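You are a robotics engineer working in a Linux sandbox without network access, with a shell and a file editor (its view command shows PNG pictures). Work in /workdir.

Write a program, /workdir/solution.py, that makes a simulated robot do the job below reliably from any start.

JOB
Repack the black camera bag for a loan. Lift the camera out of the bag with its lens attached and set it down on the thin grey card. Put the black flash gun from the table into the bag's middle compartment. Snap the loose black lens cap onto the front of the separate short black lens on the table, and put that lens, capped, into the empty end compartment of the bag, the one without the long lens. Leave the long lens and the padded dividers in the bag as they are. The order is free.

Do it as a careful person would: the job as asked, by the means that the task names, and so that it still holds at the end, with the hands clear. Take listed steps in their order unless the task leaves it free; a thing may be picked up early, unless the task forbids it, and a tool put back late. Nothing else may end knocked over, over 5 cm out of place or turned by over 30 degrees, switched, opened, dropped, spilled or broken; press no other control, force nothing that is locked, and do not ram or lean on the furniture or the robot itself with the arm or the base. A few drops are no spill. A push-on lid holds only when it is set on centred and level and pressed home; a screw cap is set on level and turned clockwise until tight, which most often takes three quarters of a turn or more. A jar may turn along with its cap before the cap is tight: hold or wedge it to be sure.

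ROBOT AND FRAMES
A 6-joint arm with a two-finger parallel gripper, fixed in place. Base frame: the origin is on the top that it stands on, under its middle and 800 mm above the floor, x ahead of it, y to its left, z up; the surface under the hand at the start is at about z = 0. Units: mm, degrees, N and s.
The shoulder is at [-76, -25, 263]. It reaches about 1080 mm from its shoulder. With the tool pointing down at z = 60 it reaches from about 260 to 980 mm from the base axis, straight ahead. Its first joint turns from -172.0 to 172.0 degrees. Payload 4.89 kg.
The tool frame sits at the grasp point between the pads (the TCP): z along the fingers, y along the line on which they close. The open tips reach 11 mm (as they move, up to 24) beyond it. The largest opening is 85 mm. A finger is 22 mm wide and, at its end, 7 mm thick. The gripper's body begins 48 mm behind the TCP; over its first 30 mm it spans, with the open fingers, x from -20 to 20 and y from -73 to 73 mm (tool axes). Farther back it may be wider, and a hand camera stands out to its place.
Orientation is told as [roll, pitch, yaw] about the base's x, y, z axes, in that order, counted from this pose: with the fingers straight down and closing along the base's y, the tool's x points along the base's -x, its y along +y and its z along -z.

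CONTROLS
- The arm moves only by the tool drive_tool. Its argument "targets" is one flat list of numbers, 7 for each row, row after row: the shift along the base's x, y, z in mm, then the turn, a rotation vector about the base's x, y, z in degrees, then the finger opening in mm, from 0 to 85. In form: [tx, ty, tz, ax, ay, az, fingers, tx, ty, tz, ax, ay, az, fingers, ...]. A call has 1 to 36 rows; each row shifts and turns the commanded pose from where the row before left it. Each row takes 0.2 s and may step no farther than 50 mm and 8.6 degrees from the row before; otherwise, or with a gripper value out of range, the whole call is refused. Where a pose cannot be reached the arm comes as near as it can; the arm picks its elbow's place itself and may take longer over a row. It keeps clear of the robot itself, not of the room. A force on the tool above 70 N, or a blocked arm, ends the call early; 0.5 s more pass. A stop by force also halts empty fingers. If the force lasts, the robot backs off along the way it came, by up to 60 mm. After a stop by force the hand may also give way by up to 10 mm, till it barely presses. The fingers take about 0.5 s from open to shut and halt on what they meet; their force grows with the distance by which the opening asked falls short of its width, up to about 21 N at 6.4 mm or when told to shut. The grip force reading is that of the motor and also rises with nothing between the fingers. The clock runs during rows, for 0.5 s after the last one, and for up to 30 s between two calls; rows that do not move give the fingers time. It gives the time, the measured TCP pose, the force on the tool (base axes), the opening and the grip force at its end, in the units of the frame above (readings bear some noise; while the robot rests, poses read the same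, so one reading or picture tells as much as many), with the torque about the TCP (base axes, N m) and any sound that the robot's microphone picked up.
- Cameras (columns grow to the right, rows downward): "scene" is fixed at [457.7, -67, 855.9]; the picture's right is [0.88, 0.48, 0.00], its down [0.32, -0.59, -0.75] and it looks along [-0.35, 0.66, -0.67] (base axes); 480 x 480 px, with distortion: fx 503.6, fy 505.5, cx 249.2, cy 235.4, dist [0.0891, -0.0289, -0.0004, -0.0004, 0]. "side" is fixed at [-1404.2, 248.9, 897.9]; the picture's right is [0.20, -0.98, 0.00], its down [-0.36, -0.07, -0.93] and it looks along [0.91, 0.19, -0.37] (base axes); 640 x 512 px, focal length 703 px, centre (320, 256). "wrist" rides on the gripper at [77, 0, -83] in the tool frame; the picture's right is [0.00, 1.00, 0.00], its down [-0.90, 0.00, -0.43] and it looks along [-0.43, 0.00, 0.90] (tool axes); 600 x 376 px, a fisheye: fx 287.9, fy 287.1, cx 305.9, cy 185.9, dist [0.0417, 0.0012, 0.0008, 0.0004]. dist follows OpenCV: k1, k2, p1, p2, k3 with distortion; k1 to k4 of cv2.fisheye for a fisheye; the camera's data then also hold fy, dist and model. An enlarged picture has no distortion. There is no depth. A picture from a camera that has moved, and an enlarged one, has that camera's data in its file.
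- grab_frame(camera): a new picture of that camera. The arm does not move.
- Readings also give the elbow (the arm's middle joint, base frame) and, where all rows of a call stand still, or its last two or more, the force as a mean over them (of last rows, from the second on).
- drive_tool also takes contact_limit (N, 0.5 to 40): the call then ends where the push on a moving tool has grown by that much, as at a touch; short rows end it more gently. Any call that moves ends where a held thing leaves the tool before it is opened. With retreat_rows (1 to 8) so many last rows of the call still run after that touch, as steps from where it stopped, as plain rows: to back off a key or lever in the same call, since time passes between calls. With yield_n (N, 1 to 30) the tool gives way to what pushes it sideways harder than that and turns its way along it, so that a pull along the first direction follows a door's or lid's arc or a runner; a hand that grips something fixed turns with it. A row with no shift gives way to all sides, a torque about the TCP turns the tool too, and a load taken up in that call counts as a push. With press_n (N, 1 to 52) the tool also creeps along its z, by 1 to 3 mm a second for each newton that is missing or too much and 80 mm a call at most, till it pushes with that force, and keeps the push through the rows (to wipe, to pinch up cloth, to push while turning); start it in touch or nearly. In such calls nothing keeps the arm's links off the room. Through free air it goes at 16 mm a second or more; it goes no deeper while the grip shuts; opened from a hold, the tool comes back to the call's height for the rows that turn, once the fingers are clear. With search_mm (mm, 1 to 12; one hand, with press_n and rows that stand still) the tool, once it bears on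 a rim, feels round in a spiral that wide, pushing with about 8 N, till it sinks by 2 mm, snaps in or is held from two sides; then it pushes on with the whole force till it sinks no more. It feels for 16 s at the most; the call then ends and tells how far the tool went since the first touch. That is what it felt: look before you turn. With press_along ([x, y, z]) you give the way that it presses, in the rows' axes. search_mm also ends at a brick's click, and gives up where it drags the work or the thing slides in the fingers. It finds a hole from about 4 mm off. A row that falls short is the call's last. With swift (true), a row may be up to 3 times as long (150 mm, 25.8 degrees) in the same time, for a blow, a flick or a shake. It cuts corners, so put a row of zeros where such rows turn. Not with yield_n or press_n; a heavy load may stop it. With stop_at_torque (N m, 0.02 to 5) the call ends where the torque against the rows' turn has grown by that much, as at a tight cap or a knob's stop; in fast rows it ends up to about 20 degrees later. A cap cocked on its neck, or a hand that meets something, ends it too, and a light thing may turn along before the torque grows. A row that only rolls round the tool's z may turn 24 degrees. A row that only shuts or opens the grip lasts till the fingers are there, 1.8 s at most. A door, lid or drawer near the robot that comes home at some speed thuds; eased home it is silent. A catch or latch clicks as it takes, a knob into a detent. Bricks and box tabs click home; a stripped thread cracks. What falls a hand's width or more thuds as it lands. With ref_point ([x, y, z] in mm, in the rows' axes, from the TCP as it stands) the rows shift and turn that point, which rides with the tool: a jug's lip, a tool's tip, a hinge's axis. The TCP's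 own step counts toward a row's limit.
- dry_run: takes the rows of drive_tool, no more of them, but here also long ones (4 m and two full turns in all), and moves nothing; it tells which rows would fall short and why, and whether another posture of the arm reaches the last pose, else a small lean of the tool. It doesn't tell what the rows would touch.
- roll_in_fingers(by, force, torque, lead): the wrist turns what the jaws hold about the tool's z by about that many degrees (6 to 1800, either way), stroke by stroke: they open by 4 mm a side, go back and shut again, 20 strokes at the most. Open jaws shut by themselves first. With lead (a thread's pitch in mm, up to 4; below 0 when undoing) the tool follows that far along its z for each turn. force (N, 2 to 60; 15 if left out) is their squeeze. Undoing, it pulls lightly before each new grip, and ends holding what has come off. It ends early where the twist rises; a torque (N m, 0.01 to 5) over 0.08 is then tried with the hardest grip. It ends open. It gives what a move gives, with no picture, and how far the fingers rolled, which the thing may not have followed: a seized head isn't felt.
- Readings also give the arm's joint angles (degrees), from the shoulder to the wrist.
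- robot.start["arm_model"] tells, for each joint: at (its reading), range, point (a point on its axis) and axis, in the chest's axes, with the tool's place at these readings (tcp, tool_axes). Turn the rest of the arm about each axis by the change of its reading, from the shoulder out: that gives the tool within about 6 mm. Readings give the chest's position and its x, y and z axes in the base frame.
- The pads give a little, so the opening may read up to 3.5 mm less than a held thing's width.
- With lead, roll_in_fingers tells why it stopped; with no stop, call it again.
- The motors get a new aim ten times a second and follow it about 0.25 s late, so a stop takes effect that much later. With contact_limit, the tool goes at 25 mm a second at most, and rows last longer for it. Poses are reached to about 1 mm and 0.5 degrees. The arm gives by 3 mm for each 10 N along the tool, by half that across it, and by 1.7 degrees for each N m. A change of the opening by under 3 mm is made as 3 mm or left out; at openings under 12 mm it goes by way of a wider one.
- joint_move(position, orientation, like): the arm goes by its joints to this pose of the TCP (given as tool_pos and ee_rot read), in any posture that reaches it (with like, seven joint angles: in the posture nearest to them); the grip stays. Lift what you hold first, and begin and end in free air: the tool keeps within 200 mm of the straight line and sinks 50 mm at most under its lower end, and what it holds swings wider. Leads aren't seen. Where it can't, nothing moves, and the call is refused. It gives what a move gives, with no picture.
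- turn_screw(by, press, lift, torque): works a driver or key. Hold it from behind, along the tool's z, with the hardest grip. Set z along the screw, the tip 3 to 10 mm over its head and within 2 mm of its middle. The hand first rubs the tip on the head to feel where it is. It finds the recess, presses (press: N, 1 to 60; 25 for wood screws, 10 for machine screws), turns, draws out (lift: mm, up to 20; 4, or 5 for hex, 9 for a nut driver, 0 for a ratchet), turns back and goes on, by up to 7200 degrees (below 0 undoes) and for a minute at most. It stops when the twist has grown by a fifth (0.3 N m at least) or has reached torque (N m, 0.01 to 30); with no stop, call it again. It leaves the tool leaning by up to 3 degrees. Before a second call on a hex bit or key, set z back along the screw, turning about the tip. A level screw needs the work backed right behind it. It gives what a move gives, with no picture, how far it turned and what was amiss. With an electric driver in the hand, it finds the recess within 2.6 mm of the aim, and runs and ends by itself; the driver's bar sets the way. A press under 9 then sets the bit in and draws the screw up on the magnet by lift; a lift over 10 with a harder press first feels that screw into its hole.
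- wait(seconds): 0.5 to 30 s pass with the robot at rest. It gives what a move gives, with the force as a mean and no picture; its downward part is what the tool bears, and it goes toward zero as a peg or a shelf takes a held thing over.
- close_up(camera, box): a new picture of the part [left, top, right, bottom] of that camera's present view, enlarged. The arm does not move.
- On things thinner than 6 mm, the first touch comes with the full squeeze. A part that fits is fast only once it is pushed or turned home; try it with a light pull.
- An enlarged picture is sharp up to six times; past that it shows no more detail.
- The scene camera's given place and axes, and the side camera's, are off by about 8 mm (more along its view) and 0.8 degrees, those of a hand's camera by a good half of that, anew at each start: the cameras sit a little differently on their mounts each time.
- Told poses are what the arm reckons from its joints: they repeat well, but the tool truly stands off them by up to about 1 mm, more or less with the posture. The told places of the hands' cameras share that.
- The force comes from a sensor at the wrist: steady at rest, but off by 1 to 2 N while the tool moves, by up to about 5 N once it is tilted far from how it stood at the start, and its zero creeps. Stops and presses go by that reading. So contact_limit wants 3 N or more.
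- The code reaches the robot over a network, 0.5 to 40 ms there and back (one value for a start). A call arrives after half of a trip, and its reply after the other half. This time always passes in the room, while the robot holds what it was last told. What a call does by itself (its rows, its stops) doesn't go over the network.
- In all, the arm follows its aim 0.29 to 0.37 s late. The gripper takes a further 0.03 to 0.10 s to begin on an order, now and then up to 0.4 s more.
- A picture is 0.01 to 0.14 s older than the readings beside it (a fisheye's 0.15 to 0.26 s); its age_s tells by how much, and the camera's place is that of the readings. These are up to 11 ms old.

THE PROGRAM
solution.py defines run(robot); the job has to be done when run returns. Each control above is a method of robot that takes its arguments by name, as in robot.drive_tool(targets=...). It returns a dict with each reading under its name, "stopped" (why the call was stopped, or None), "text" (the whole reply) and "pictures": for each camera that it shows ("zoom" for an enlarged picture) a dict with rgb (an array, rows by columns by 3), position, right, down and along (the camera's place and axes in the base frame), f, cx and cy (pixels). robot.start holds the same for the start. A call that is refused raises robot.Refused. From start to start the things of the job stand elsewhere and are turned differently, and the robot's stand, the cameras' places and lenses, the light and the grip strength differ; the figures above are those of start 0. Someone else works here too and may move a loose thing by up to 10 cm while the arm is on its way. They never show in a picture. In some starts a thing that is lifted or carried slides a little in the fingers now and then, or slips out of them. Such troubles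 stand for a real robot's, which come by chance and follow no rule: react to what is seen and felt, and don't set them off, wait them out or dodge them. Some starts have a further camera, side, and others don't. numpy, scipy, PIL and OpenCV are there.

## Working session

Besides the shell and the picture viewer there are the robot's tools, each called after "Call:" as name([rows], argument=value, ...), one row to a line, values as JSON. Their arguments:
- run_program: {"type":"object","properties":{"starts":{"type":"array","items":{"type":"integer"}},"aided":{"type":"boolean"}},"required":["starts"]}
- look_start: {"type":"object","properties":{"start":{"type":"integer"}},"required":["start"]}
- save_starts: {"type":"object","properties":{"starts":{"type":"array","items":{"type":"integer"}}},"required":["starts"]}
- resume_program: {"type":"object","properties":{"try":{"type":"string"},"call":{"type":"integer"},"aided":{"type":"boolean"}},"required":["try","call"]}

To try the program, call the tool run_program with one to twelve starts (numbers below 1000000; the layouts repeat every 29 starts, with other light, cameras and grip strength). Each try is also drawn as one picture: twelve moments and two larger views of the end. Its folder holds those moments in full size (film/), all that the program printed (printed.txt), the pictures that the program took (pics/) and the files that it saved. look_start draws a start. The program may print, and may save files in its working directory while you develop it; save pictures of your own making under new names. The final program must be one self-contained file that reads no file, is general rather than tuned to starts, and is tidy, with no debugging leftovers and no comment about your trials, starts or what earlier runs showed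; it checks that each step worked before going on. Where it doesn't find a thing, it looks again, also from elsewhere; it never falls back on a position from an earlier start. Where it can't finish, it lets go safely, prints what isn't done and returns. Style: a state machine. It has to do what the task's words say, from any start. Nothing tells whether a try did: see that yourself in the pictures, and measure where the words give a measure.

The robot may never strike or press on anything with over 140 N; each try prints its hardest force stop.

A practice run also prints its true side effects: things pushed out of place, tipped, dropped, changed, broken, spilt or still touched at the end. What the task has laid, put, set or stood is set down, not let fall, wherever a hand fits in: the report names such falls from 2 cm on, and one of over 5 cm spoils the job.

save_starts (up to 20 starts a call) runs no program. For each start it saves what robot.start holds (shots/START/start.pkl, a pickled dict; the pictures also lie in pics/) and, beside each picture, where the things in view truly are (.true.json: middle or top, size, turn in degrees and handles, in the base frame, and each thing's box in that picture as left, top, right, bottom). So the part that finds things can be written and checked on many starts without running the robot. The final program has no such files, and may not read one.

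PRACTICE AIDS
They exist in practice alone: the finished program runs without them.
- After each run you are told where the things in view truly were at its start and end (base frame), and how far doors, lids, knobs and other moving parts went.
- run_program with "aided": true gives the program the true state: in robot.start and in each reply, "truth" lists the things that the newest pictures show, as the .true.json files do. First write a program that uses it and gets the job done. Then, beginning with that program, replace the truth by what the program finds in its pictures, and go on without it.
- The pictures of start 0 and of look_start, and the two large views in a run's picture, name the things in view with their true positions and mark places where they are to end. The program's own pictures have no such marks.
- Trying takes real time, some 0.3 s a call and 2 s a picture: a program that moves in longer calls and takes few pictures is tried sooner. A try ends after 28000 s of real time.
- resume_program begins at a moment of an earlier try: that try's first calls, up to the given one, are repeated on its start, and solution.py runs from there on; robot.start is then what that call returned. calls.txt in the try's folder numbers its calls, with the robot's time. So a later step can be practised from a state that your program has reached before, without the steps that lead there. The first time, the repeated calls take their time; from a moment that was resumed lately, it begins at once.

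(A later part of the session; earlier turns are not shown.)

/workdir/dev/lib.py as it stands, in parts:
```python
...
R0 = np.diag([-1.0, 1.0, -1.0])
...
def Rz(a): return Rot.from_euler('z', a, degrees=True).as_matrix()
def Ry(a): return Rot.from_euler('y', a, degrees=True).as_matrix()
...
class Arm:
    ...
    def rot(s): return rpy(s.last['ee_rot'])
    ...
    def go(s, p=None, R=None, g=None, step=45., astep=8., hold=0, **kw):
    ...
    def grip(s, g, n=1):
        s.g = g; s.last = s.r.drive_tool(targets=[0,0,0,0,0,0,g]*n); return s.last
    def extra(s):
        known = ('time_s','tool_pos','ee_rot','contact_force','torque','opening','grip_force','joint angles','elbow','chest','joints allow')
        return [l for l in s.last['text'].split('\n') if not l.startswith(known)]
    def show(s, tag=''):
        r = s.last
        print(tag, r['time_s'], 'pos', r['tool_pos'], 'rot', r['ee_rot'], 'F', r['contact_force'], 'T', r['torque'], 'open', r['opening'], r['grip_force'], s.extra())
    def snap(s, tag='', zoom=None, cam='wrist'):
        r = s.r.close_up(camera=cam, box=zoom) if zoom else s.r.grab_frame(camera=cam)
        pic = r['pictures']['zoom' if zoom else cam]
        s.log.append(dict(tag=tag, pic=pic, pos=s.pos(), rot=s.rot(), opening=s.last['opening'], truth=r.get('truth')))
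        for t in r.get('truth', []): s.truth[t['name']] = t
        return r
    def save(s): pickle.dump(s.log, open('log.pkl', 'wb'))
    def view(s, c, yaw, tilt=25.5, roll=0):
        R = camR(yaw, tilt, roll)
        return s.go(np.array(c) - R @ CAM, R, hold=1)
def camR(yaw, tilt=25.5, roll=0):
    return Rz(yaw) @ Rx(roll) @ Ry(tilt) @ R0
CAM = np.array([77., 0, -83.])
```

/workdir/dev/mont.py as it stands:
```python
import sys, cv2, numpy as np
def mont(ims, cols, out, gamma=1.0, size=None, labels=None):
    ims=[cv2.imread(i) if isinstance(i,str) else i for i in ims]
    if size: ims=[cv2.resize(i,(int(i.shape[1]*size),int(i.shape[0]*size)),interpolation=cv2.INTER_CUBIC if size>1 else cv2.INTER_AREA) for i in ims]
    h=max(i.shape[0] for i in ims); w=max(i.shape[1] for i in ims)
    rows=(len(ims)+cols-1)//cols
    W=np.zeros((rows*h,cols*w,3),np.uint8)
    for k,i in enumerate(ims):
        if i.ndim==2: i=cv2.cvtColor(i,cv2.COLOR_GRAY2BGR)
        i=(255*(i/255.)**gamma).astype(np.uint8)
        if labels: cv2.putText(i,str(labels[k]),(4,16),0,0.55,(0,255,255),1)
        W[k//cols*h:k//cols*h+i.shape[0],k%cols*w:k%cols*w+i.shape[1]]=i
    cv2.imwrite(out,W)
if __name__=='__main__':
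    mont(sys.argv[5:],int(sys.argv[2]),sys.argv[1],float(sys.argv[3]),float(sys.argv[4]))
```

```bash
cd /workdir/runs/004_start0; cut -c1-330 printed.txt | head -70; ls pics | tr '\n' ' '; ls
```

```text
{'stopped': None, 'text': 'would fall short: row 1 (row 1: joint 3 at its end (1 is at the shoulder); short by 314.0 mm and 0.0 degrees; no clear posture reaches the last pose from here)', 'would fall short': 'row 1 (row 1: joint 3 at its end (1 is at the shoulder); short by 314.0 mm and 0.0 degrees; no clear posture reaches the
{'stopped': None, 'text': 'every row is in reach', 'every row is in reach': '', 'truth': [{'name': 'reflex camera', 'centre': [267.0, 805.0, 74.0], 'size': [123.0, 84.0, 70.0], 'yaw': -139.0, 'tilt': 90, 'foot_top_z': [12.0, 135.0]}, {'name': 'grey card', 'centre': [52.0, 722.0, 1.0], 'size': [130.0, 180.0, 2.0], 'yaw': 179.0, '
bag 4.1 pos [234.1, 650.6, 371.6] rot [-0.5, 25.5, -0.5] F [-0.4, -0.3, 0.4] T [0.04, -0.11, -0.02] open 85.3 0.1 []
bag 5.2 pos [273.6, 649.5, 372.4] rot [0.0, 25.8, 0.2] F [-0.2, 0.5, 0.6] T [-0.06, -0.07, 0.05] open 85.3 0.0 []
bag 6.3 pos [313.6, 650.4, 371.3] rot [0.3, 25.3, 0.3] F [-0.5, 0.0, 0.2] T [-0.01, -0.12, 0.01] open 85.3 0.0 []
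bag 7.3 pos [313.5, 689.9, 372.3] rot [-0.1, 25.6, -0.3] F [-0.3, -0.5, 0.5] T [0.05, -0.08, -0.03] open 85.3 0.0 []
bag 8.4 pos [313.7, 729.2, 372.0] rot [-0.1, 25.5, 0.1] F [0.1, -0.4, 0.4] T [0.06, -0.06, -0.04] open 85.3 0.0 []
bag 9.7 pos [313.1, 768.7, 370.4] rot [0.6, 25.3, -0.1] F [-0.3, -0.3, 0.4] T [0.04, -0.09, 0.0] open 85.3 0.1 []
STOP None ['out of reach, approached as far as the arm can: row 1 (row 1: joint 3 at its end (1 is at the shoulder); short by 44.0 mm and 1.0 degrees)']
bag 10.6 pos [313.2, 768.6, 370.6] rot [0.6, 25.4, -0.1] F [0.3, -0.2, 0.1] T [0.03, 0.0, 0.0] open 85.3 0.1 ['out of reach, approached as far as the arm can: row 1 (row 1: joint 3 at its end (1 is at the shoulder); short by 44.0 mm and 1.0 degrees)']
STOP None ['out of reach, approached as far as the arm can: row 1 (row 1: joint 3 at its end (1 is at the shoulder); short by 20.0 mm and 0.0 degrees)']
bag 11.4 pos [305.9, 774.2, 369.0] rot [0.7, 25.3, -0.1] F [0.3, -0.3, 0.8] T [0.03, -0.03, -0.01] open 85.3 0.0 ['out of reach, approached as far as the arm can: row 1 (row 1: joint 3 at its end (1 is at the shoulder); short by 20.0 mm and 0.0 degrees)']
STOP None ['out of reach, approached as far as the arm can: row 1 (row 1: joint 3 at its end (1 is at the shoulder); short by 29.0 mm and 1.0 degrees)']
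bag 12.3 pos [307.7, 775.1, 367.6] rot [0.9, 25.3, -0.2] F [0.3, -0.4, 0.4] T [0.06, -0.03, -0.02] open 85.3 0.0 ['out of reach, approached as far as the arm can: row 1 (row 1: joint 3 at its end (1 is at the shoulder); short by 29.0 mm and 1.0 degrees)']
STOP None ['out of reach, approached as far as the arm can: row 1 (row 1: joint 3 at its end (1 is at the shoulder); short by 33.0 mm and 1.0 degrees)']
bag 13.2 pos [317.6, 772.4, 364.6] rot [1.0, 25.1, -0.1] F [-0.6, 0.1, 0.6] T [-0.01, -0.15, 0.0] open 85.3 0.1 ['out of reach, approached as far as the arm can: row 1 (row 1: joint 3 at its end (1 is at the shoulder); short by 33.0 mm and 1.0 degrees)']
bag 15.3 pos [393.7, 730.2, 352.2] rot [0.1, 25.2, 0.1] F [-0.5, 0.1, 0.3] T [-0.03, -0.11, 0.03] open 85.3 0.2 []
STOP None ['out of reach, approached as far as the arm can: row 1 (row 1: joint 3 at its end (1 is at the shoulder); short by 6.0 mm and 7.0 degrees)']
bag 17.1 pos [392.8, 729.8, 352.1] rot [0.1, 25.2, 0.6] F [-0.4, 0.3, 0.0] T [-0.02, -0.07, 0.01] open 85.3 0.1 ['out of reach, approached as far as the arm can: row 1 (row 1: joint 3 at its end (1 is at the shoulder); short by 6.0 mm and 7.0 degrees)']
STOP None ['out of reach, approached as far as the arm can: row 1 (row 1: joint 3 at its end (1 is at the shoulder); short by 7.0 mm and 6.0 degrees)']
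bag 18.0 pos [391.1, 729.5, 352.0] rot [0.6, 25.4, 2.0] F [-0.4, 0.0, 0.3] T [-0.03, -0.1, 0.01] open 85.3 0.0 ['out of reach, approached as far as the arm can: row 1 (row 1: joint 3 at its end (1 is at the shoulder); short by 7.0 mm and 6.0 degrees)']
STOP None ['out of reach, approached as far as the arm can: row 1 (row 1: joint 3 at its end (1 is at the shoulder); short by 9.0 mm and 6.0 degrees)']
bag 18.9 pos [387.8, 729.1, 351.8] rot [0.7, 25.3, 3.4] F [0.4, -0.2, 0.2] T [0.02, 0.02, -0.02] open 85.3 0.1 ['out of reach, approached as far as the arm can: row 1 (row 1: joint 3 at its end (1 is at the shoulder); short by 9.0 mm and 6.0 degrees)']
STOP None ['out of reach, approached as far as the arm can: row 1 (row 1: joint 3 at its end (1 is at the shoulder); short by 6.0 mm and 6.0 degrees)']
bag 19.7 pos [385.9, 728.1, 351.6] rot [0.8, 25.3, 4.7] F [0.3, 0.3, 0.4] T [-0.04, 0.0, 0.02] open 85.3 0.1 ['out of reach, approached as far as the arm can: row 1 (row 1: joint 3 at its end (1 is at the shoulder); short by 6.0 mm and 6.0 degrees)']
STOP None ['out of reach, approached as far as the arm can: row 1 (row 1: joint 3 at its end (1 is at the shoulder); short by 3.0 mm and 4.0 degrees)']
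bag 20.6 pos [381.0, 724.9, 352.1] rot [1.0, 24.8, 8.7] F [0.1, 0.0, 0.0] T [0.02, -0.02, 0.0] open 85.3 0.0 ['out of reach, approached as far as the arm can: row 1 (row 1: joint 3 at its end (1 is at the shoulder); short by 3.0 mm and 4.0 degrees)']
STOP None ['out of reach, approached as far as the arm can: row 1 (row 1: joint 3 at its end (1 is at the shoulder); short by 10.0 mm and 7.0 degrees)']
bag 21.5 pos [379.6, 725.2, 350.9] rot [1.1, 24.8, 9.6] F [0.2, 0.1, 0.2] T [-0.02, -0.03, 0.01] open 85.3 0.0 ['out of reach, approached as far as the arm can: row 1 (row 1: joint 3 at its end (1 is at the shoulder); short by 10.0 mm and 7.0 degrees)']
STOP None ['out of reach, approached as far as the arm can: row 1 (row 1: joint 3 at its end (1 is at the shoulder); short by 13.0 mm and 7.0 degrees)']
bag 22.4 pos [378.3, 725.5, 350.1] rot [1.3, 24.7, 10.4] F [-0.2, -0.1, 0.0] T [0.02, -0.05, -0.01] open 85.3 0.0 ['out of reach, approached as far as the arm can: row 1 (row 1: joint 3 at its end (1 is at the shoulder); short by 13.0 mm and 7.0 degrees)']
STOP None ['out of reach, approached as far as the arm can: row 1 (row 1: joint 3 at its end (1 is at the shoulder); short by 2.0 mm and 6.0 degrees)']
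bag 23.2 pos [376.5, 724.3, 349.9] rot [1.4, 24.6, 12.2] F [0.2, 0.0, -0.1] T [0.0, 0.0, -0.02] open 85.3 0.0 ['out of reach, approached as far as the arm can: row 1 (row 1: joint 3 at its end (1 is at the shoulder); short by 2.0 mm and 6.0 degrees)']
STOP None ['out of reach, approached as far as the arm can: row 1 (row 1: joint 3 at its end (1 is at the shoulder); short by 3.0 mm and 6.0 degrees)']
bag 24.1 pos [375.7, 723.6, 349.5] rot [1.5, 24.1, 13.8] F [0.1, -0.2, 0.3] T [0.05, -0.03, -0.01] open 85.3 0.1 ['out of reach, approached as far as the arm can: row 1 (row 1: joint 3 at its end (1 is at the shoulder); short by 3.0 mm and 6.0 degrees)']
STOP None ['out of reach, approached as far as the arm can: row 1 (row 1: joint 3 at its end (1 is at the shoulder); short by 4.0 mm and 7.0 degrees)']
bag 25.0 pos [374.4, 723.0, 349.7] rot [2.0, 24.3, 15.5] F [0.0, -0.2, 0.0] T [0.04, -0.01, -0.01] open 85.3 0.1 ['out of reach, approached as far as the arm can: row 1 (row 1: joint 3 at its end (1 is at the shoulder); short by 4.0 mm and 7.0 degrees)']
STOP None ['out of reach, approached as far as the arm can: row 1 (row 1: joint 3 at its end (1 is at the shoulder); short by 4.0 mm and 6.0 degrees)']
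bag 25.8 pos [373.4, 722.5, 348.8] rot [2.1, 24.2, 16.8] F [-0.1, 0.0, 0.2] T [0.05, -0.07, 0.0] open 85.3 0.1 ['out of reach, approached as far as the arm can: row 1 (row 1: joint 3 at its end (1 is at the shoulder); short by 4.0 mm and 6.0 degrees)']
STOP None ['out of reach, approached as far as the arm can: row 1 (row 1: joint 3 at its end (1 is at the shoulder); short by 5.0 mm and 7.0 degrees)']
bag 26.9 pos [373.1, 722.5, 348.7] rot [2.2, 23.8, 17.9] F [-0.2, -0.5, 0.0] T [0.07, -0.05, -0.05] open 85.3 0.0 ['out of reach, approached as far as the arm can: row 1 (row 1: joint 3 at its end (1 is at the shoulder); short by 5.0 mm and 7.0 degrees)']
STOP None ['out of reach, approached as far as the arm can: row 1 (row 1: joint 3 at its end (1 is at the shoulder); short by 6.0 mm and 6.0 degrees)']
STOP None ['out of reach, approached as far as the arm can: row 1 (row 1: joint 3 at its end (1 is at the shoulder); short by 11.0 mm and 2.0 degrees)']
STOP None ['out of reach, approached as far as the arm can: row 1 (row 1: joint 3 at its end (1 is at the shoulder); short by 20.0 mm and 4.0 degrees)']
flash 29.8 pos [322.8, 736.1, 340.4] rot [2.3, 23.2, 29.5] F [-0.3, -0.3, 0.2] T [0.05, -0.08, 0.0] open 85.3 0.0 ['out of reach, approached as far as the arm can: row 1 (row 1: joint 3 at its end (1 is at the shoulder); short by 20.0 mm and 4.0 degrees)']
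STOP None ['out of reach, approached as far as the arm can: row 1 (row 1: joint 3 at its end (1 is at the shoulder); short by 21.0 mm and 0.0 degrees)']
STOP None ['out of reach, approached as far as the arm can: row 1 (row 1: joint 3 at its end (1 is at the shoulder); short by 12.0 mm and 3.0 degrees)']
flash 31.7 pos [301.4, 742.3, 338.1] rot [2.5, 22.5, 34.4] F [-0.2, -0.3, -0.2] T [0.05, -0.04, -0.02] open 85.3 0.0 ['out of reach, approached as far as the arm can: row 1 (row 1: joint 3 at its end (1 is at the shoulder); short by 12.0 mm and 3.0 degrees)']
STOP None ['out of reach, approached as far as the arm can: row 1 (row 1: joint 3 at its end (1 is at the shoulder); short by 21.0 mm and 0.0 degrees)']
STOP None ['out of reach, approached as far as the arm can: row 1 (row 1: joint 3 at its end (1 is at the shoulder); short by 21.0 mm and 4.0 degrees)']
flash 33.6 pos [283.2, 747.7, 336.8] rot [2.4, 22.1, 37.9] F [0.3, 0.0, 0.1] T [0.04, 0.0, -0.04] open 85.3 0.1 ['out of reach, approached as far as the arm can: row 1 (row 1: joint 3 at its end (1 is at the shoulder); short by 21.0 mm and 4.0 degrees)']
STOP None ['out of reach, approached as far as the arm can: row 1 (row 1: joint 3 at its end (1 is at the shoulder); short by 21.0 mm and 0.0 degrees)']
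flash 37.4 pos [-65.7, 899.8, 132.0] rot [-0.3, -10.0, 34.0] F [0.0, -0.3, -0.5] T [0.05, -0.03, 0.01] open 85.3 0.1 []
STOP None ['out of reach, approached as far as the arm can: row 17 (row 17: joint 3 at its end (1 is at the shoulder); short by 3.0 mm and 4.0 degrees)']
flash 42.6 pos [7.2, 924.8, 179.4] rot [-3.2, -1.3, 164.6] F [-0.5, -0.1, 0.4] T [-0.01, -0.06, -0.01] open 85.3 0.1 ['out of reach, approached as far as the arm can: row 17 (row 17: joint 3 at its end (1 is at the shoulder); short by 3.0 mm and 4.0 degrees)']
STOP None ['out of reach, approached as far as the arm can: row 1 (row 1: joint 3 at its end (1 is at the shoulder); short by 11.0 mm and 0.0 degrees)']
STOP None ['out of reach, approached as far as the arm can: row 1 (row 1: joint 3 at its end (1 is at the shoulder); short by 29.0 mm and 0.0 degrees)']
STOP None ['out of reach, approached as far as the arm can: row 1 (row 1: joint 3 at its end (1 is at the shoulder); short by 9.0 mm and 3.0 degrees)']
{'name': 'flash gun', 'centre': [2.0, 917.0, 30.0], 'size': [60.0, 38.0, 100.0], 'yaw': -56.0, 'tilt': 90, 'foot_top_z': [0.0, 60.0]}
{'name': 'fixed telephoto lens', 'centre': [261.0, 385.0, 42.0], 'size': [60.0, 60.0, 84.0], 'yaw': 111.0, 'tilt': 0, 'foot_top_z': [0.0, 84.0]}
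{'name': 'right bag compartment', 'top': [328.0, 667.0, 12.0], 'size': [124.0, 132.0], 'yaw': -90.0}
{'name': 'flash battery door', 'centre': [6.0, 904.0, 61.0], 'moves': 'turns', 'axis': [-0.93, -0.36, 0.0], 'pivot': [-1.0, 923.0, 61.0], 'now': -0.0, 'shut_open': [0.0, 120.0]}
{'name': 'flash head', 'centre': [-17.0, 966.0, 30.0], 'moves': 'turns', 'axis': [0.0, 0.0, 1.0], 'pivot': [-13.0, 956.0, 30.0], 'now': 0.0, 'shut_open': [0.0, 90.0]}
{'name': 'flash lock wheel', 'centre': [17.0, 878.0, 30.0], 'moves': 'turns', 'axis': [0.36, -0.93, 0.0], 'pivot': [17.0, 877.0, 30.0], 'now': 0.0, 'shut_open': [0.0, 120.0]}
{'name': 'long zoom lens', 'centre': [284.0, 917.0, 88.0], 'size': [70.0, 70.0, 156.0], 'yaw': -85.0, 'tilt': 34, 'foot_top_z': [-2.0, 179.0]}
{'name': 'flash test button', 'centre': [30.0, 902.0, 45.0], 'moves': 'slides', 'axis': [-0.93, -0.36, 0.0], 'now': -0.0, 'shut_open': [0.0, 2.0]}
{'name': 'flash power switch', 'centre': [30.0, 902.0, 26.0], 'moves': 'slides', 'axis': [0.0, 0.0, -1.0], 'now': 0.0, 'shut_open': [0.0, 9.0]}
{'name': 'fifty-five millimetre lens cap', 'centre': [70.0, 400.0, 2.0], 'size': [60.0, 60.0, 5.0], 'yaw': -90.0, 'tilt': 0, 'foot_top_z': [0.0, 5.0]}
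['reflex camera', 'grey card', 'flash gun', 'fixed telephoto lens', 'zip pull', 'card door', 'battery door', 'battery door latch', 'erase button', 'right arrow key', 'camera bag', 'down arrow key', 'tablet strap', 'play button', 'camera power switch', 'right bag compartment', 'right padded divider', 'shutter button', 'right divi
000_scene.json 000_scene.png 000_side.json 000_side.png 000_wrist.json 000_wrist.png 005_zoom.json 005_zoom.png 008_zoom.json 008_zoom.png 010_zoom.json 010_zoom.png 012_zoom.json 012_zoom.png 014_zoom.json 014_zoom.png 016_zoom.json 016_zoom.png 019_zoom.json 019_zoom.png 021_zoom.json 021_zoom.png 023_zoom.json 023_zoom.png 025_zoom.json 025_zoom.png 027_zoom.json 027_zoom.png 030_zoom.json 030_zoom.png 032_zoom.json 032_zoom.png 034_zoom.json 034_zoom.png 036_zoom.json 036_zoom.png 038_zoom.json 038_zoom.png 040_zoom.json 040_zoom.png 043_zoom.json 043_zoom.png 045_zoom.json 045_zoom.png 047_zoom.json 047_zoom.png 049_zoom.json 049_zoom.png 051_zoom.json 051_zoom.png 053_zoom.json 053_zoom.png 058_zoom.json 058_zoom.png 061_zoom.json 061_zoom.png 065_zoom.json 065_zoom.png 068_zoom.json 068_zoom.png 072_zoom.json 072_zoom.png 079_zoom.json 079_zoom.png 081_zoom.json 081_zoom.png 084_zoom.json 084_zoom.png 086_zoom.json 086_zoom.png calls.txt
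film
film.png
log.pkl
pics
printed.txt
solution.py
```

```bash
cd /workdir; P=runs/004_start0/pics; python3 dev/mont.py pics/m.png 3 0.55 1.0 $P/068_zoom.png $P/072_zoom.png $P/079_zoom.png $P/081_zoom.png $P/084_zoom.png $P/086_zoom.png
```

```text
(no output)
```

View /workdir/pics/m.png

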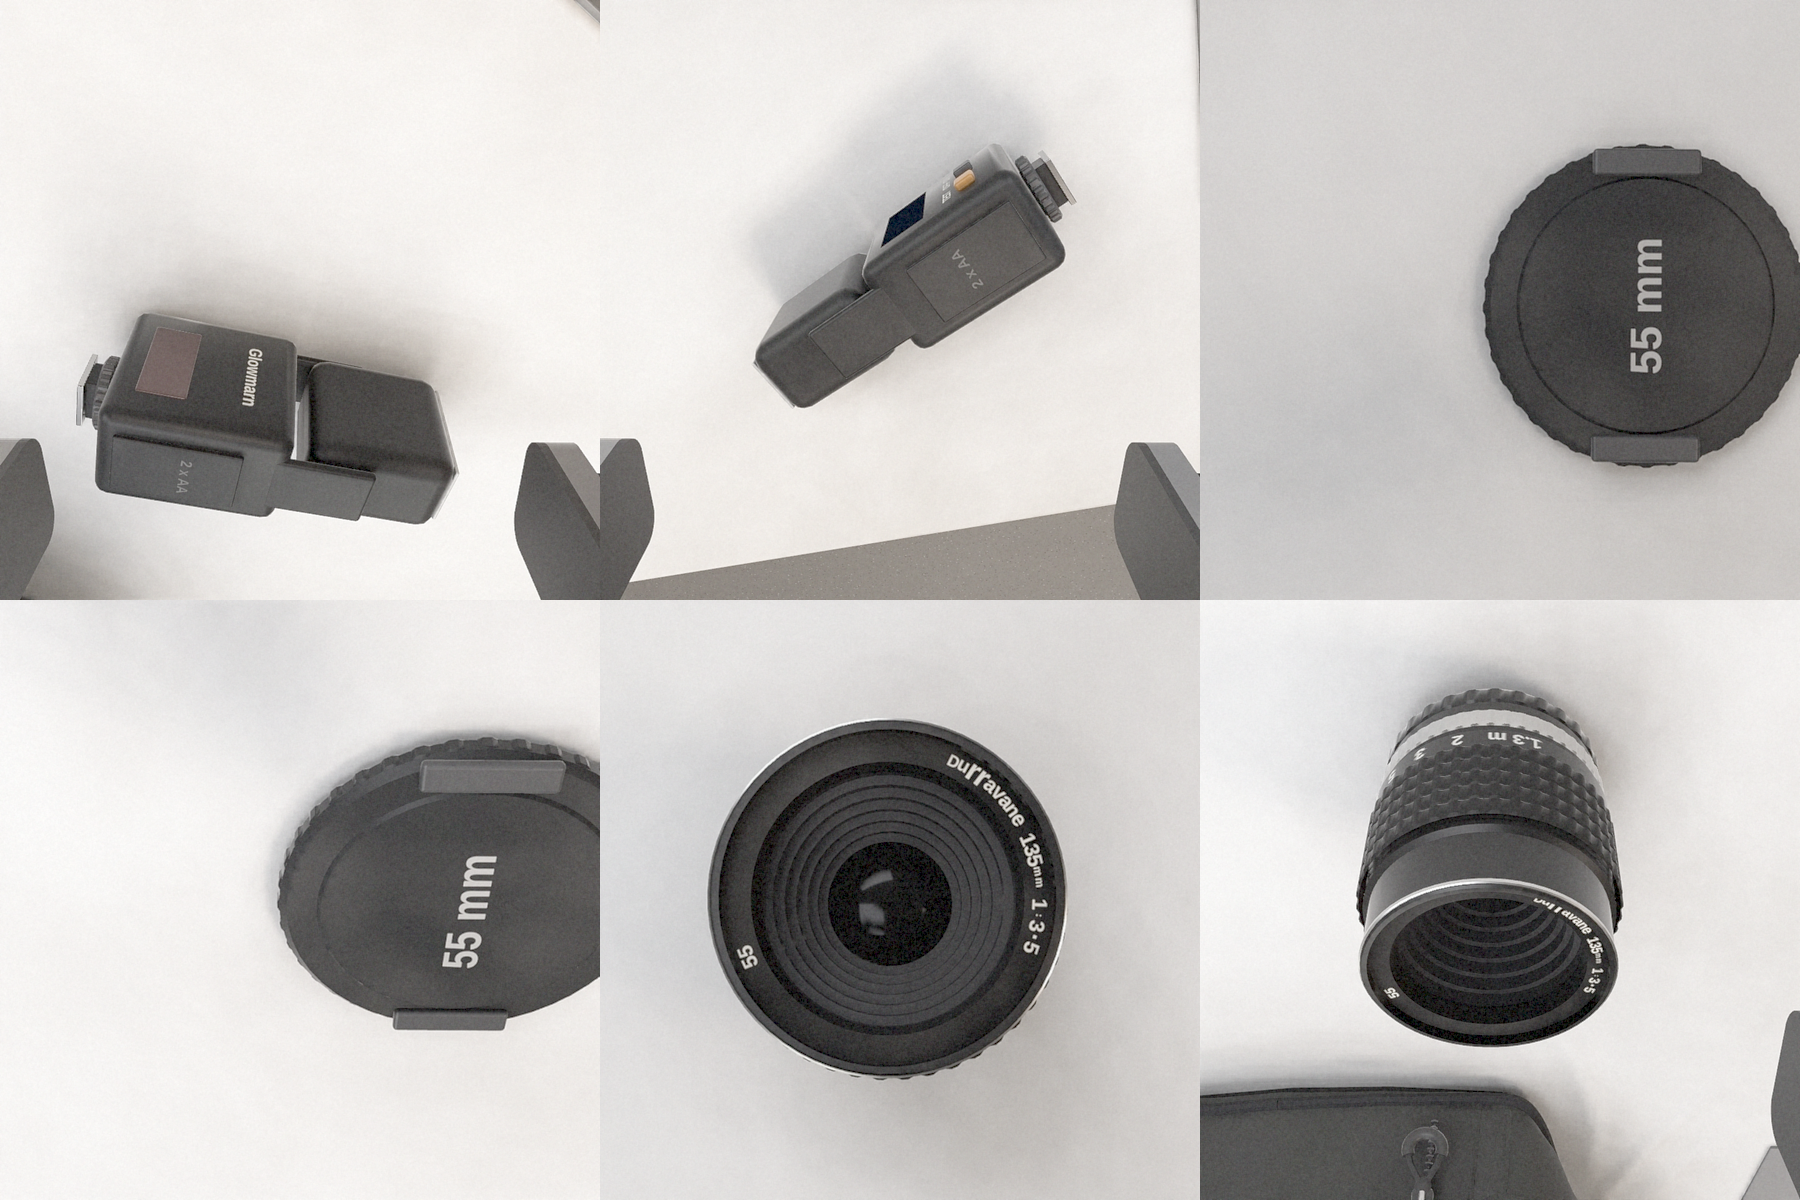

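```bash
cd /workdir && cat >> dev/lib.py <<'EOF'
def kin(p, R):
    "returns slack (mm) of the arm's reach, j1, j7"
    a = R[:, 2]; W = np.asarray(p) - 242*a; w = W[:2] - [60, 0]; r = np.linalg.norm(w)
    t = math.atan2(w[1], w[0]) - math.asin(min(1, 134/r))
    u = np.array([math.cos(t), math.sin(t), 0]); n = np.array([-u[1], u[0], 0])
    z5 = np.cross(n, a); z5 /= np.linalg.norm(z5)
    P = W + 100*z5 - [60, 0, 263]
    D = math.hypot(P @ u, P[2]); x = R[:, 0]
    return 817 - D, math.degrees(t), math.degrees(math.atan2(-np.cross(x, z5) @ a, x @ z5))
def px(pic, P):
    P = np.atleast_2d(P) - pic['position']
    x, y, z = P @ pic['right'], P @ pic['down'], P @ pic['along']
    if pic.get('model') == 'fisheye':
        r = np.hypot(x, y); t = np.arctan2(r, z); k = pic['dist']
        s = t*(1+k[0]*t**2+k[1]*t**4+k[2]*t**6+k[3]*t**8)/np.maximum(r, 1e-9); x, y = x*s, y*s
    else:
        x, y = x/z, y/z
        if 'dist' in pic:
            k = pic['dist']; r2 = x*x+y*y; s = 1+k[0]*r2+k[1]*r2*r2; x, y = x*s, y*s
    return np.stack([pic['f']*x+pic['cx'], pic.get('fy', pic['f'])*y+pic['cy']], 1)
def boxat(pic, P, h):
    u, v = px(pic, P)[0]; H, W = pic['rgb'].shape[:2]
    u = min(max(u, h), W-h); v = min(max(v, h), H-h)
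    return [int(u-h), int(v-h), int(u+h), int(v+h)]
EOF
cat > dev/e3.py <<'EOF'
def run(robot):
    a = Arm(robot)
    side = robot.start['pictures']['side']
    sp = side['position']
    p = np.array([0, 520, 250.])
    d = p - sp; base = math.degrees(math.atan2(d[1], d[0])); el = math.degrees(math.atan2(-d[2], np.hypot(d[0], d[1])))
    V = Rz(base) @ Ry(el)
    a.go(p, V @ R0, hold=2); a.show(); a.snap('g', boxat(side, p - 110*a.rot()[:,2], 80), 'side')
    a.grip(38); a.snap('g', boxat(side, p - 110*a.rot()[:,2], 80), 'side')
    a.grip(62); a.snap('g', boxat(side, p - 110*a.rot()[:,2], 80), 'side')
    a.go(p, V @ Rz(90) @ R0, hold=2); a.show(); a.snap('g', boxat(side, p - 110*a.rot()[:,2], 80), 'side')
    a.grip(85)
    a.go([150, 600, 400], Rz(60) @ R0)
    Z=[150,0,450,300]
    for yaw, tilt, pts in ((60,10,[[280,560,450],[280,600,450],[240,600,450]]), (0,15,[[240,700,440],[240,740,440],[240,780,430],[280,780,430],[280,740,430]]),
                     (-60,20,[[300,760,460],[300,800,460],[300,840,460],[340,840,460],[340,800,460]]), (-90,20,[[330,800,470],[330,760,470],[330,720,470],[290,720,470]])):
        for c in pts:
            R = camR(yaw, tilt); q = np.array(c) - R @ CAM; k = kin(q, R)
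            if k[0] < 3: print('skip', c, k); continue
            a.view(c, yaw, tilt); print(np.round(k), a.last['joint angles'], a.extra()); a.snap('bag', Z)
    a.save()
EOF
cat dev/lib.py dev/e3.py > solution.py
```

```text
(no output)
```

Call:
run_program(starts=[0], aided=true)

```text
start 0: the program ran to its end; ended at 33 s after 44 calls; force stops 0; side effects: none; picture: runs/005_start0/film.png
truly, at the start (base frame, mm): reflex camera middle [267.0, 805.0, 74.0], turned -139.0 degrees; grey card middle [52.0, 722.0, 1.0], turned 179.0 degrees; flash gun middle [2.0, 917.0, 30.0], turned -56.0 degrees; fixed telephoto lens middle [261.0, 385.0, 42.0], turned 111.0 degrees
truly, at the end (base frame, mm): reflex camera middle [267.0, 805.0, 74.0], turned -139.0 degrees; grey card middle [52.0, 722.0, 1.0], turned 179.0 degrees; flash gun middle [2.0, 917.0, 30.0], turned -56.0 degrees; fixed telephoto lens middle [261.0, 385.0, 42.0], turned 111.0 degrees; right bag compartment top [328.0, 667.0, 12.0], turned -90.0 degrees; zip pull middle [341.0, 593.0, 231.0], turned -84.0 degrees; zip pull middle [416.0, 641.0, 205.0], turned -70.0 degrees; tablet strap middle [422.0, 813.0, 196.0], its own corners [[389.0, 824.0, 128.0], [393.0, 779.0, 128.0], [449.0, 801.0, 259.0], [460.0, 842.0, 268.0]], 55% lying open; card door middle [244.0, 797.0, 136.0], turned to -0.0 degrees (shut 0.0, open 120.0); battery door latch middle [290.0, 766.0, 118.0], slid to 0.0 (shut 0.0, open 4.0); battery door middle [268.0, 764.0, 115.0], turned to 0.0 degrees (shut 0.0, open 110.0); camera bag middle [335.0, 819.0, 138.0]; camera power switch middle [290.0, 827.0, 118.0], turned to 0.0 degrees (shut 0.0, open 35.0); shutter button middle [288.0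, 830.0, 118.0], slid to -0.0 (shut 0.0, open 2.0); right padded divider middle [324.0, 758.0, 78.0], turned -90.0 degrees; right divider tab middle [238.0, 752.0, 76.0], turned to 0.0 degrees (shut -70.0, open 70.0)
truly, parts that move: focus ring turns from 0 (shut) to 150 (open) degrees: 0 at the start, 0 to 0 on the way, 0 at the end; fixed telephoto aperture ring turns from 0 (shut) to 45 (open) degrees: 0 at the start, 0 to 0 on the way, 0 at the end; card door turns from 0 (shut) to 120 (open) degrees: -0 at the start, -0 to -0 on the way, -0 at the end; flash lock wheel turns from 0 (shut) to 120 (open) degrees: 0 at the start, 0 to 0 on the way, 0 at the end; flash battery door turns from 0 (shut) to 120 (open) degrees: -0 at the start, -0 to -0 on the way, -0 at the end; left divider tab turns from -70 (shut) to 70 (open) degrees: -1.3 at the start, -1.3 to -1.3 on the way, -1.3 at the end; battery door latch slides from 0 (shut) to 4 (open) mm: 0 at the start, 0 to 0 on the way, 0 at the end; battery door turns from 0 (shut) to 110 (open) degrees: 0 at the start, 0 to 0 on the way, 0 at the end
 2.3 pos [-0.1, 520.2, 249.7] rot [-0.1, 24.3, 11.0] F [-0.7, -0.3, 0.7] T [0.03, -0.16, -0.01] open 85.3 0.1 ['mean force: [0.06, -0.08, -0.13]']
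 8.1 pos [-0.3, 520.3, 249.4] rot [24.3, 0.0, 101.1] F [-0.1, 0.2, 0.1] T [-0.02, -0.04, 0.01] open 62.1 0.0 ['mean force: [-0.16, 0.02, 0.32]']
[130.  56.  -4.] [56.5, 28.2, 0.0, 65.8, 84.3, 91.0, -3.7] []
[97. 58. -2.] [58.1, 34.3, 0.0, 56.2, 80.3, 90.4, -1.7] []
[109.  61.   1.] [60.7, 31.7, 0.0, 60.3, 82.1, 89.6, 0.8] []
[91. 57. 56.] [56.9, 37.6, 0.0, 54.0, 82.9, 77.5, 55.9] []
[58. 59. 58.] [58.6, 43.7, 0.0, 44.0, 79.9, 77.2, 57.5] []
[28. 60. 59.] [60.1, 52.3, 0.0, 29.9, 74.6, 77.3, 59.6] []
[13. 58. 57.] [57.5, 56.8, 0.0, 21.1, 69.5, 77.0, 56.4] []
[47. 56. 55.] [56.1, 46.9, 0.0, 39.5, 78.1, 77.6, 55.3] []
[138.  54. 116.] [54.2, 31.0, 0.0, 67.8, 107.3, 71.8, 115.5] []
[105.  56. 117.] [56.0, 36.5, 0.0, 58.9, 104.4, 72.1, 117.3] []
[ 72.  58. 119.] [57.8, 43.0, 0.0, 48.1, 100.6, 72.6, 119.5] []
[ 56.  55. 117.] [55.3, 45.9, 0.0, 42.7, 97.3, 72.1, 116.9] []
[ 89.  54. 115.] [53.4, 39.1, 0.0, 54.5, 102.0, 71.3, 114.5] []
[130.  58. 149.] [57.7, 32.6, 0.0, 65.8, 115.6, 79.7, 149.1] []
[164.  56. 147.] [55.7, 27.5, 0.0, 73.5, 117.4, 78.9, 147.3] []
[197.  54. 145.] [53.5, 22.0, 0.0, 81.7, 120.4, 78.1, 145.2] []
[211.  57. 148.] [56.7, 20.3, 0.0, 83.9, 120.9, 79.4, 148.7] []
```

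```bash
cd /workdir; cat > dev/t1.py <<'EOF'
import sys; sys.path.insert(0,'dev')
from lib import *; from mont import mont
L=pickle.load(open('runs/005_start0/log.pkl','rb'))
ims=[]
for e in L[:4]:
    pic=e['pic']; R=e['rot']; p=e['pos']
    ax = 1 if len(ims)<3 else 0
    u,v=np.meshgrid(np.arange(-125,125,0.3),np.arange(-230,40,0.3))
    P=p+u.reshape(-1,1)*R[:,ax]+v.reshape(-1,1)*R[:,2]
    q=px(pic,P).astype(np.float32).reshape(u.shape+(2,))
    im=cv2.remap(pic['rgb'][...,::-1],q[...,0],q[...,1],cv2.INTER_CUBIC)
    im=(255*(im/255.)**0.6).astype(np.uint8)
    for k in range(-120,125,20):
        cv2.line(im,(int((k+125)/.3),0),(int((k+125)/.3),900),(0,200,0) if k else (0,0,255),1); cv2.putText(im,str(k),(int((k+125)/.3),890),0,.45,(0,0,255))
    for k in range(-220,40,20):
        cv2.line(im,(0,int((k+230)/.3)),(900,int((k+230)/.3)),(0,200,0) if k else (0,0,255),1); cv2.putText(im,str(k),(0,int((k+230)/.3)),0,.45,(0,0,255))
    ims.append(im)
mont(ims,2,'pics/m.png')
EOF
python3 dev/t1.py
```

```text
(no output)
```

View /workdir/pics/m.png

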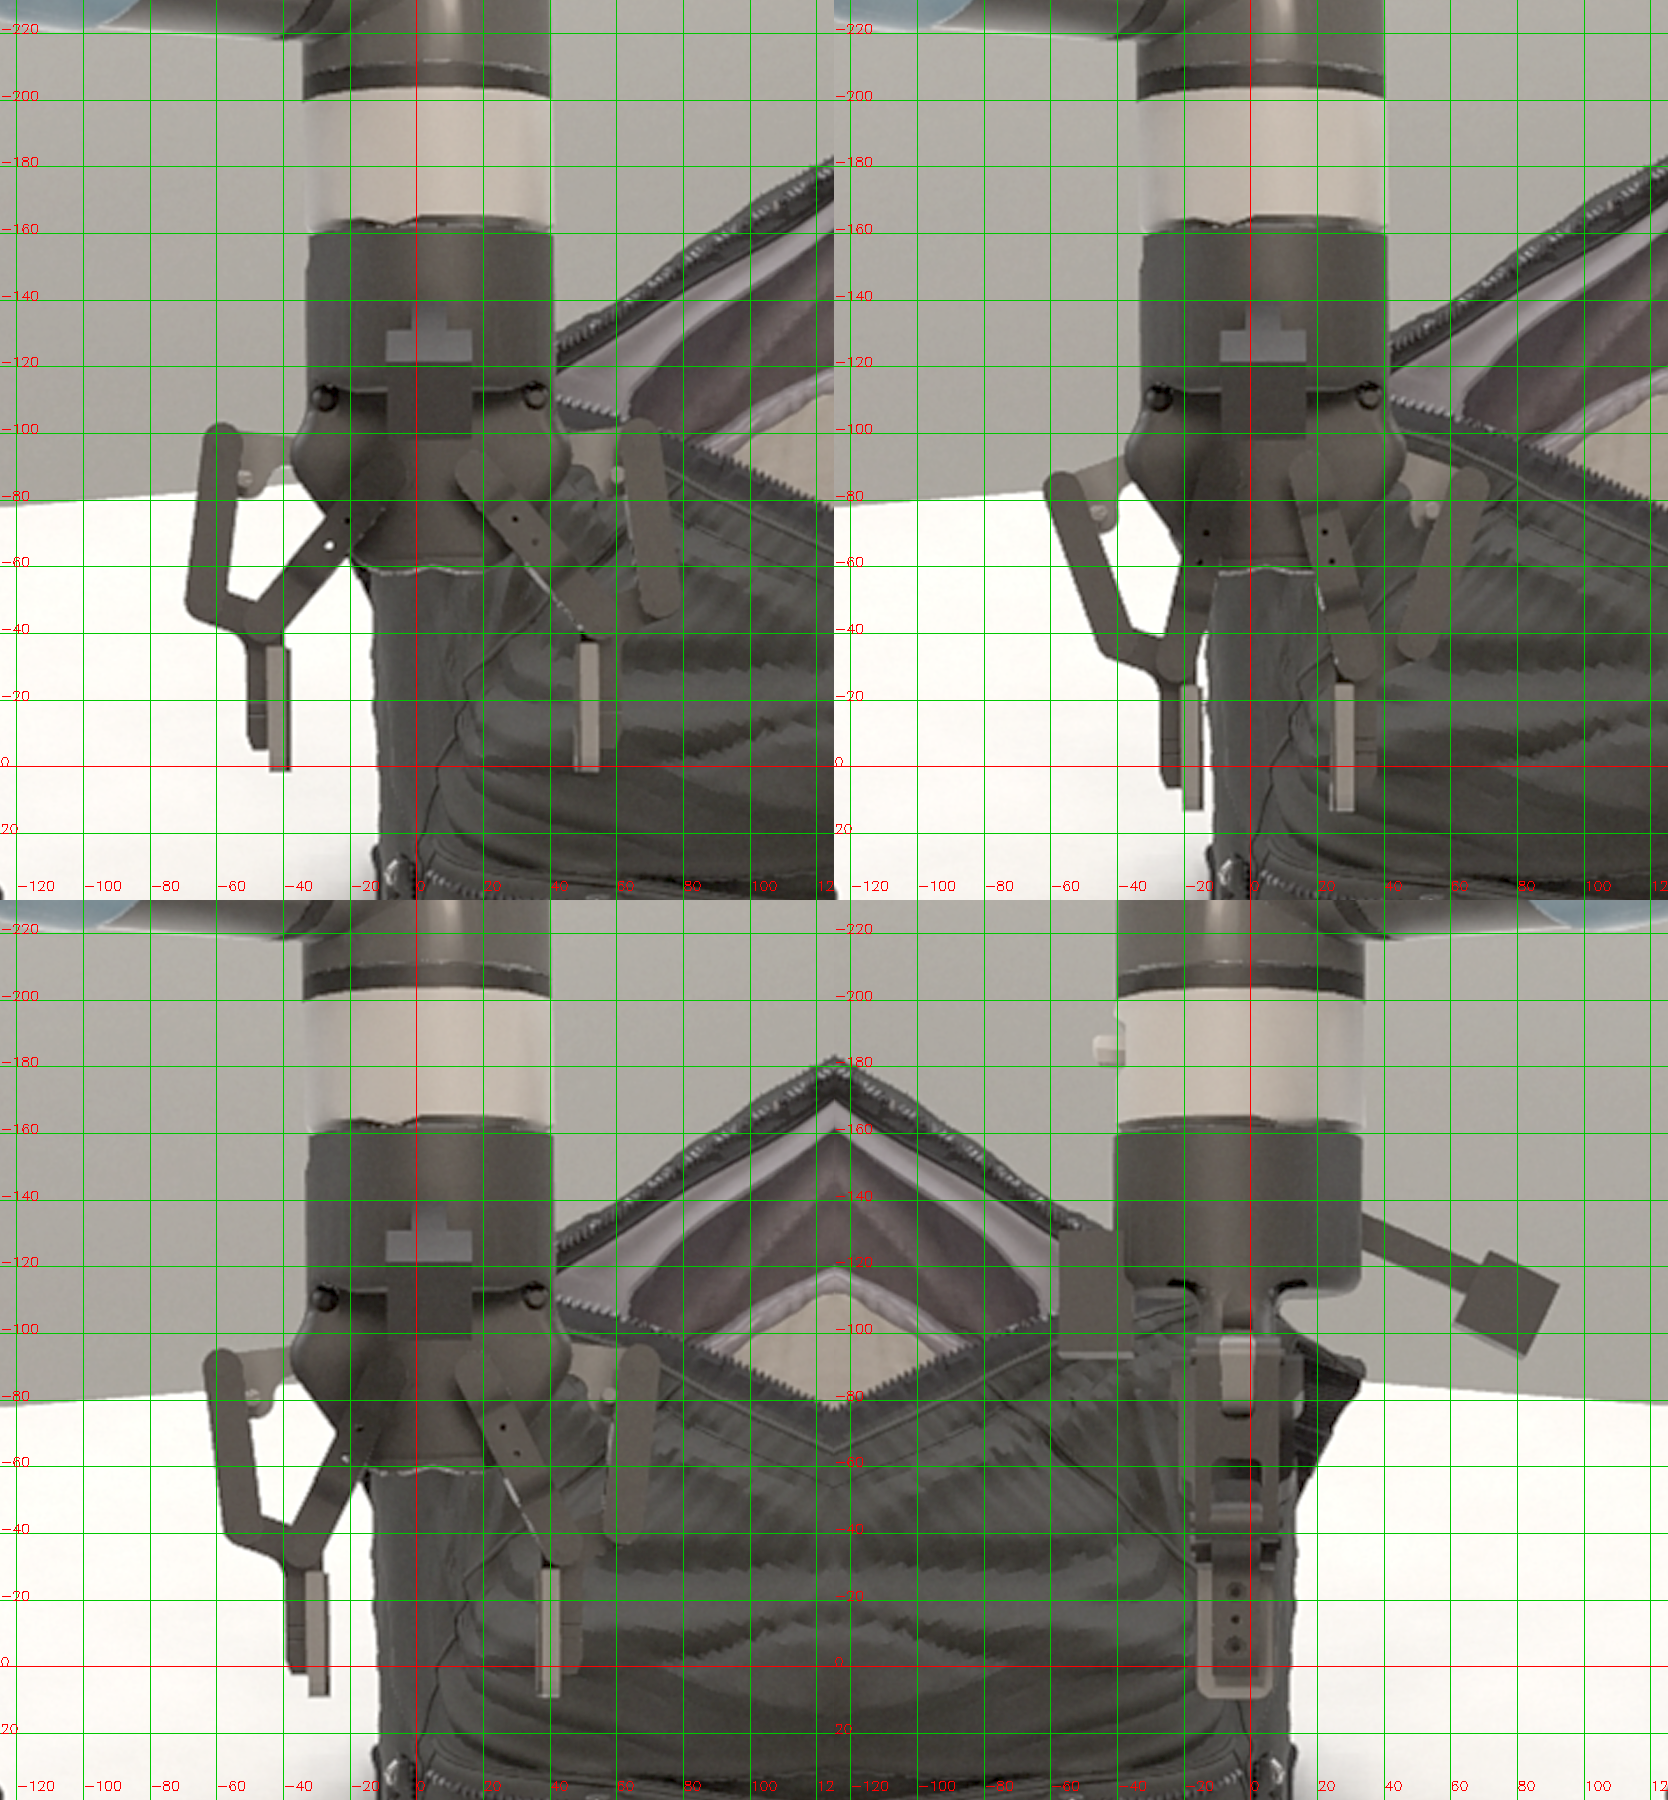

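```bash
cd /workdir; cat > dev/t2.py <<'EOF'
import sys; sys.path.insert(0,'dev')
from lib import *; from mont import mont
from scipy.optimize import least_squares
L=[e for r in ('004','005') for e in pickle.load(open(f'runs/{r}_start0/log.pkl','rb')) if e['tag']=='bag']
V=[]
for e in L:
    if all(np.linalg.norm(e['pic']['position']-v['pic']['position'])>20 or np.abs(e['rot']-v['rot']).max()>.2 for v in V): V.append(e)
print(len(V))
sift=cv2.SIFT_create(3000,contrastThreshold=0.015)
for e in V:
    g=(255*(cv2.cvtColor(e['pic']['rgb'],cv2.COLOR_RGB2GRAY)/255.)**.55).astype(np.uint8)
    kp,e['d']=sift.detectAndCompute(cv2.GaussianBlur(g,(0,0),.7),None); e['k']=np.array([k.pt for k in kp])-0.25
def cam(e,x):
    p=e['pic']; A=np.stack([p['right'],p['down'],p['along']],1)
    return p['position']+e['rot']@x[:3], A@Rot.from_rotvec(x[3:6],degrees=True).as_matrix()
def rays(e,k,x):
    p=e['pic']; c,A=cam(e,x); d=np.c_[(k[:,0]+OFF-p['cx'])/p['f'],(k[:,1]+OFF-p['cy'])/p['f'],np.ones(len(k))]@A.T
    return c,d/np.linalg.norm(d,axis=1,keepdims=True)
OFF=0.5
M=[]
bf=cv2.BFMatcher()
for i in range(len(V)):
    for j in range(i):
        m=[a for a,b in bf.knnMatch(V[i]['d'],V[j]['d'],2) if a.distance<.65*b.distance]
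        if len(m)>8: M.append((i,j,V[i]['k'][[a.queryIdx for a in m]],V[j]['k'][[a.trainIdx for a in m]]))
def tri(i,j,a,b,x):
    c1,d1=rays(V[i],a,x); c2,d2=rays(V[j],b,x); n=np.cross(d1,d2); nn=np.linalg.norm(n,axis=1)
    t=(np.cross(c2-c1,d2)*n).sum(1)/nn**2
    return (n@(c2-c1))/nn, c1+d1*t[:,None], t
x=np.zeros(6)
for thr in (15,4,1.5):
    K=[]
    for i,j,a,b in M:
        r,P,t=tri(i,j,a,b,x); ok=(abs(r)<thr)&(t>150)&(P[:,2]>-40)&(P[:,2]<310)
        if ok.sum()>4: K.append((i,j,a[ok],b[ok]))
    f=lambda x: np.concatenate([ (lambda q:q[0]/q[2]*300)(tri(*m,x)) for m in K])
    s=least_squares(f,x,loss='soft_l1',f_scale=.3); x=s.x; print(x.round(2),np.median(abs(s.fun)),len(s.fun))
P=np.concatenate([tri(*m,x)[1] for m in K if np.linalg.norm(V[m[0]]['pic']['position']-V[m[1]]['pic']['position'])>70])
c=P[(abs(P[:,0]-52)<70)&(abs(P[:,1]-722)<95)]; print('card z',np.median(c[:,2]),len(c))
for e in V: e['c'],e['A']=cam(e,x); del e['d'],e['k']
pickle.dump(V,open('dev/views.pkl','wb'))
EOF
time python3 dev/t2.py
cat > dev/t3.py <<'EOF'
import sys; sys.path.insert(0,'dev')
from lib import *; from mont import mont
V=pickle.load(open('dev/views.pkl','rb'))
for e in V:
    g=(cv2.cvtColor(e['pic']['rgb'],cv2.COLOR_RGB2GRAY).astype(np.float32)/255)**.55
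    e['g']=cv2.GaussianBlur(g,(0,0),.9)
def K(e): p=e['pic']; return np.array([[p['f'],0,p['cx']-.5],[0,p['f'],p['cy']-.5],[0,0,1]])
def bl(a): return cv2.blur(a,(7,7))
pts=[]
for i,e in enumerate(V):
    o=sorted([(np.linalg.norm(v['c']-e['c']),j) for j,v in enumerate(V) if 25<np.linalg.norm(v['c']-e['c'])])[:7]
    zs=np.arange(-4,300,2.); a=e['g']; ma=bl(a); va=bl(a*a)-ma*ma
    best=np.full(a.shape,-9,np.float32); bz=np.zeros(a.shape,np.float32)
    for z in zs:
        S=[]
        for _,j in o:
            v=V[j]; h=z-e['c'][2]
            H=K(v)@v['A'].T@(np.eye(3)+np.outer(e['c']-v['c'],[0,0,1])/h)@e['A']@np.linalg.inv(K(e))
            b=cv2.warpPerspective(v['g'],H,a.shape[::-1],flags=cv2.INTER_LINEAR|cv2.WARP_INVERSE_MAP)
            mb=bl(b); S.append((bl(a*b)-ma*mb)/np.sqrt(np.maximum(va,0)*np.maximum(bl(b*b)-mb*mb,0)+3e-10))
        S=np.sort(np.array(S),0)[-4:].mean(0); m=S>best; best[m]=S[m]; bz[m]=z
    vv,uu=np.nonzero((best>.85)&(va>4e-5))
    d=np.c_[uu,vv,np.ones(len(uu))]@np.linalg.inv(K(e)).T@e['A'].T; z=bz[vv,uu]
    P=e['c']+d*((z-e['c'][2])/d[:,2])[:,None]
    pts.append(np.c_[P,e['pic']['rgb'][vv,uu],np.full(len(P),i)].astype(np.float32)); print(i,len(P),end='; ',flush=True)
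np.save('dev/cloud.npy',np.concatenate(pts))
EOF
time python3 dev/t3.py
```

```text
25
[-6.74  3.21  0.6  -0.2  -0.26 -0.28] 0.4371058860729601 13673
[-6.78  3.22  0.6  -0.2  -0.26 -0.28] 0.38081036774887334 13333
[-7.03  3.17  1.21 -0.2  -0.25 -0.28] 0.3148785899038732 11415
card z 1.9472434985060545 1247
0 67540; 1 81893; 2 88122; 3 66378; 4 87852; 5 99544; 6 118353; 7 103567; 8 64228; 9 74802; 10 73303; 11 98961; 12 108354; 13 114856; 14 127986; 15 86068; 16 126801; 17 139269; 18 124858; 19 125798; 20 136734; 21 126950; 22 142002; 23 113659; 24 113368; 
real	0m24.749s
user	0m38.489s
sys	0m0.710s

real	4m32.780s
user	4m28.765s
sys	0m24.523s
```

```bash
cd /workdir; ls dev; cat > dev/t4.py <<'EOF'
import sys; sys.path.insert(0,'dev')
from lib import *; from mont import mont
C=np.load('dev/cloud.npy')
C=C[(C[:,0]>140)&(C[:,0]<540)&(C[:,1]>540)&(C[:,1]<1080)]
vox=np.floor(C[:,:3]/3).astype(np.int64); key=(vox[:,0]*1000+vox[:,1])*1000+vox[:,2]+10
u=np.unique(key*32+C[:,6].astype(np.int64))//32; k,n=np.unique(u,return_counts=True)
C=C[np.isin(key,k[n>=3])]; print(len(C)); np.save('dev/cloud2.npy',C)
S=2.4
def plot(a,b,col,ar,br,title,flip=False):
    W=int((ar[1]-ar[0])*S);H=int((br[1]-br[0])*S); im=np.full((H,W,3),255,np.uint8)
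    u=((a-ar[0])*S).astype(int); v=((br[1]-b)*S).astype(int); ok=(u>=0)&(u<W)&(v>=0)&(v<H)
    for t in range(ar[0],ar[1],20): cv2.line(im,(int((t-ar[0])*S),0),(int((t-ar[0])*S),H),(215,215,215))
    for t in range(br[0],br[1],20): cv2.line(im,(0,int((br[1]-t)*S)),(W,int((br[1]-t)*S)),(215,215,215))
    im[v[ok],u[ok]]=col[ok]
    for t in range(ar[0],ar[1],40): cv2.putText(im,str(t),(int((t-ar[0])*S),H-4),0,.45,(0,0,0))
    for t in range(br[0],br[1],40): cv2.putText(im,str(t),(0,int((br[1]-t)*S)),0,.45,(0,0,0))
    cv2.putText(im,title,(60,20),0,.6,(0,0,255)); return im
C=C[np.argsort(C[:,2])]
col=cv2.applyColorMap((C[:,2]/300*255).clip(0,255).astype(np.uint8)[:,None],cv2.COLORMAP_TURBO)[:,0]
top=plot(C[:,1],-C[:,0],col,(540,1080),(-540,-140),'top: y right, -x up; colour z 0..300')
rgb=(255*(C[:,5:2:-1]/255)**.6*.8).astype(np.uint8)
ims=[]
for y0,y1 in ((685,715),(790,815)):
    m=(C[:,1]>y0)&(C[:,1]<y1); ims.append(plot(C[m,0],C[m,2],rgb[m],(140,540),(-20,300),f'x-z, y {y0}..{y1}'))
m=(C[:,0]>270)&(C[:,0]<330); yz=plot(C[m,1],C[m,2],rgb[m],(540,1080),(-20,300),'y-z, x 270..330')
cv2.imwrite('pics/m.png',np.vstack([top,yz])); mont(ims,2,'pics/m2.png')
EOF
python3 dev/t4.py
```

```text
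cloud.npy
e1.py
e2.py
e3.py
lib.py
mont.py
t1.py
t2.py
t3.py
views.pkl
1973881
```

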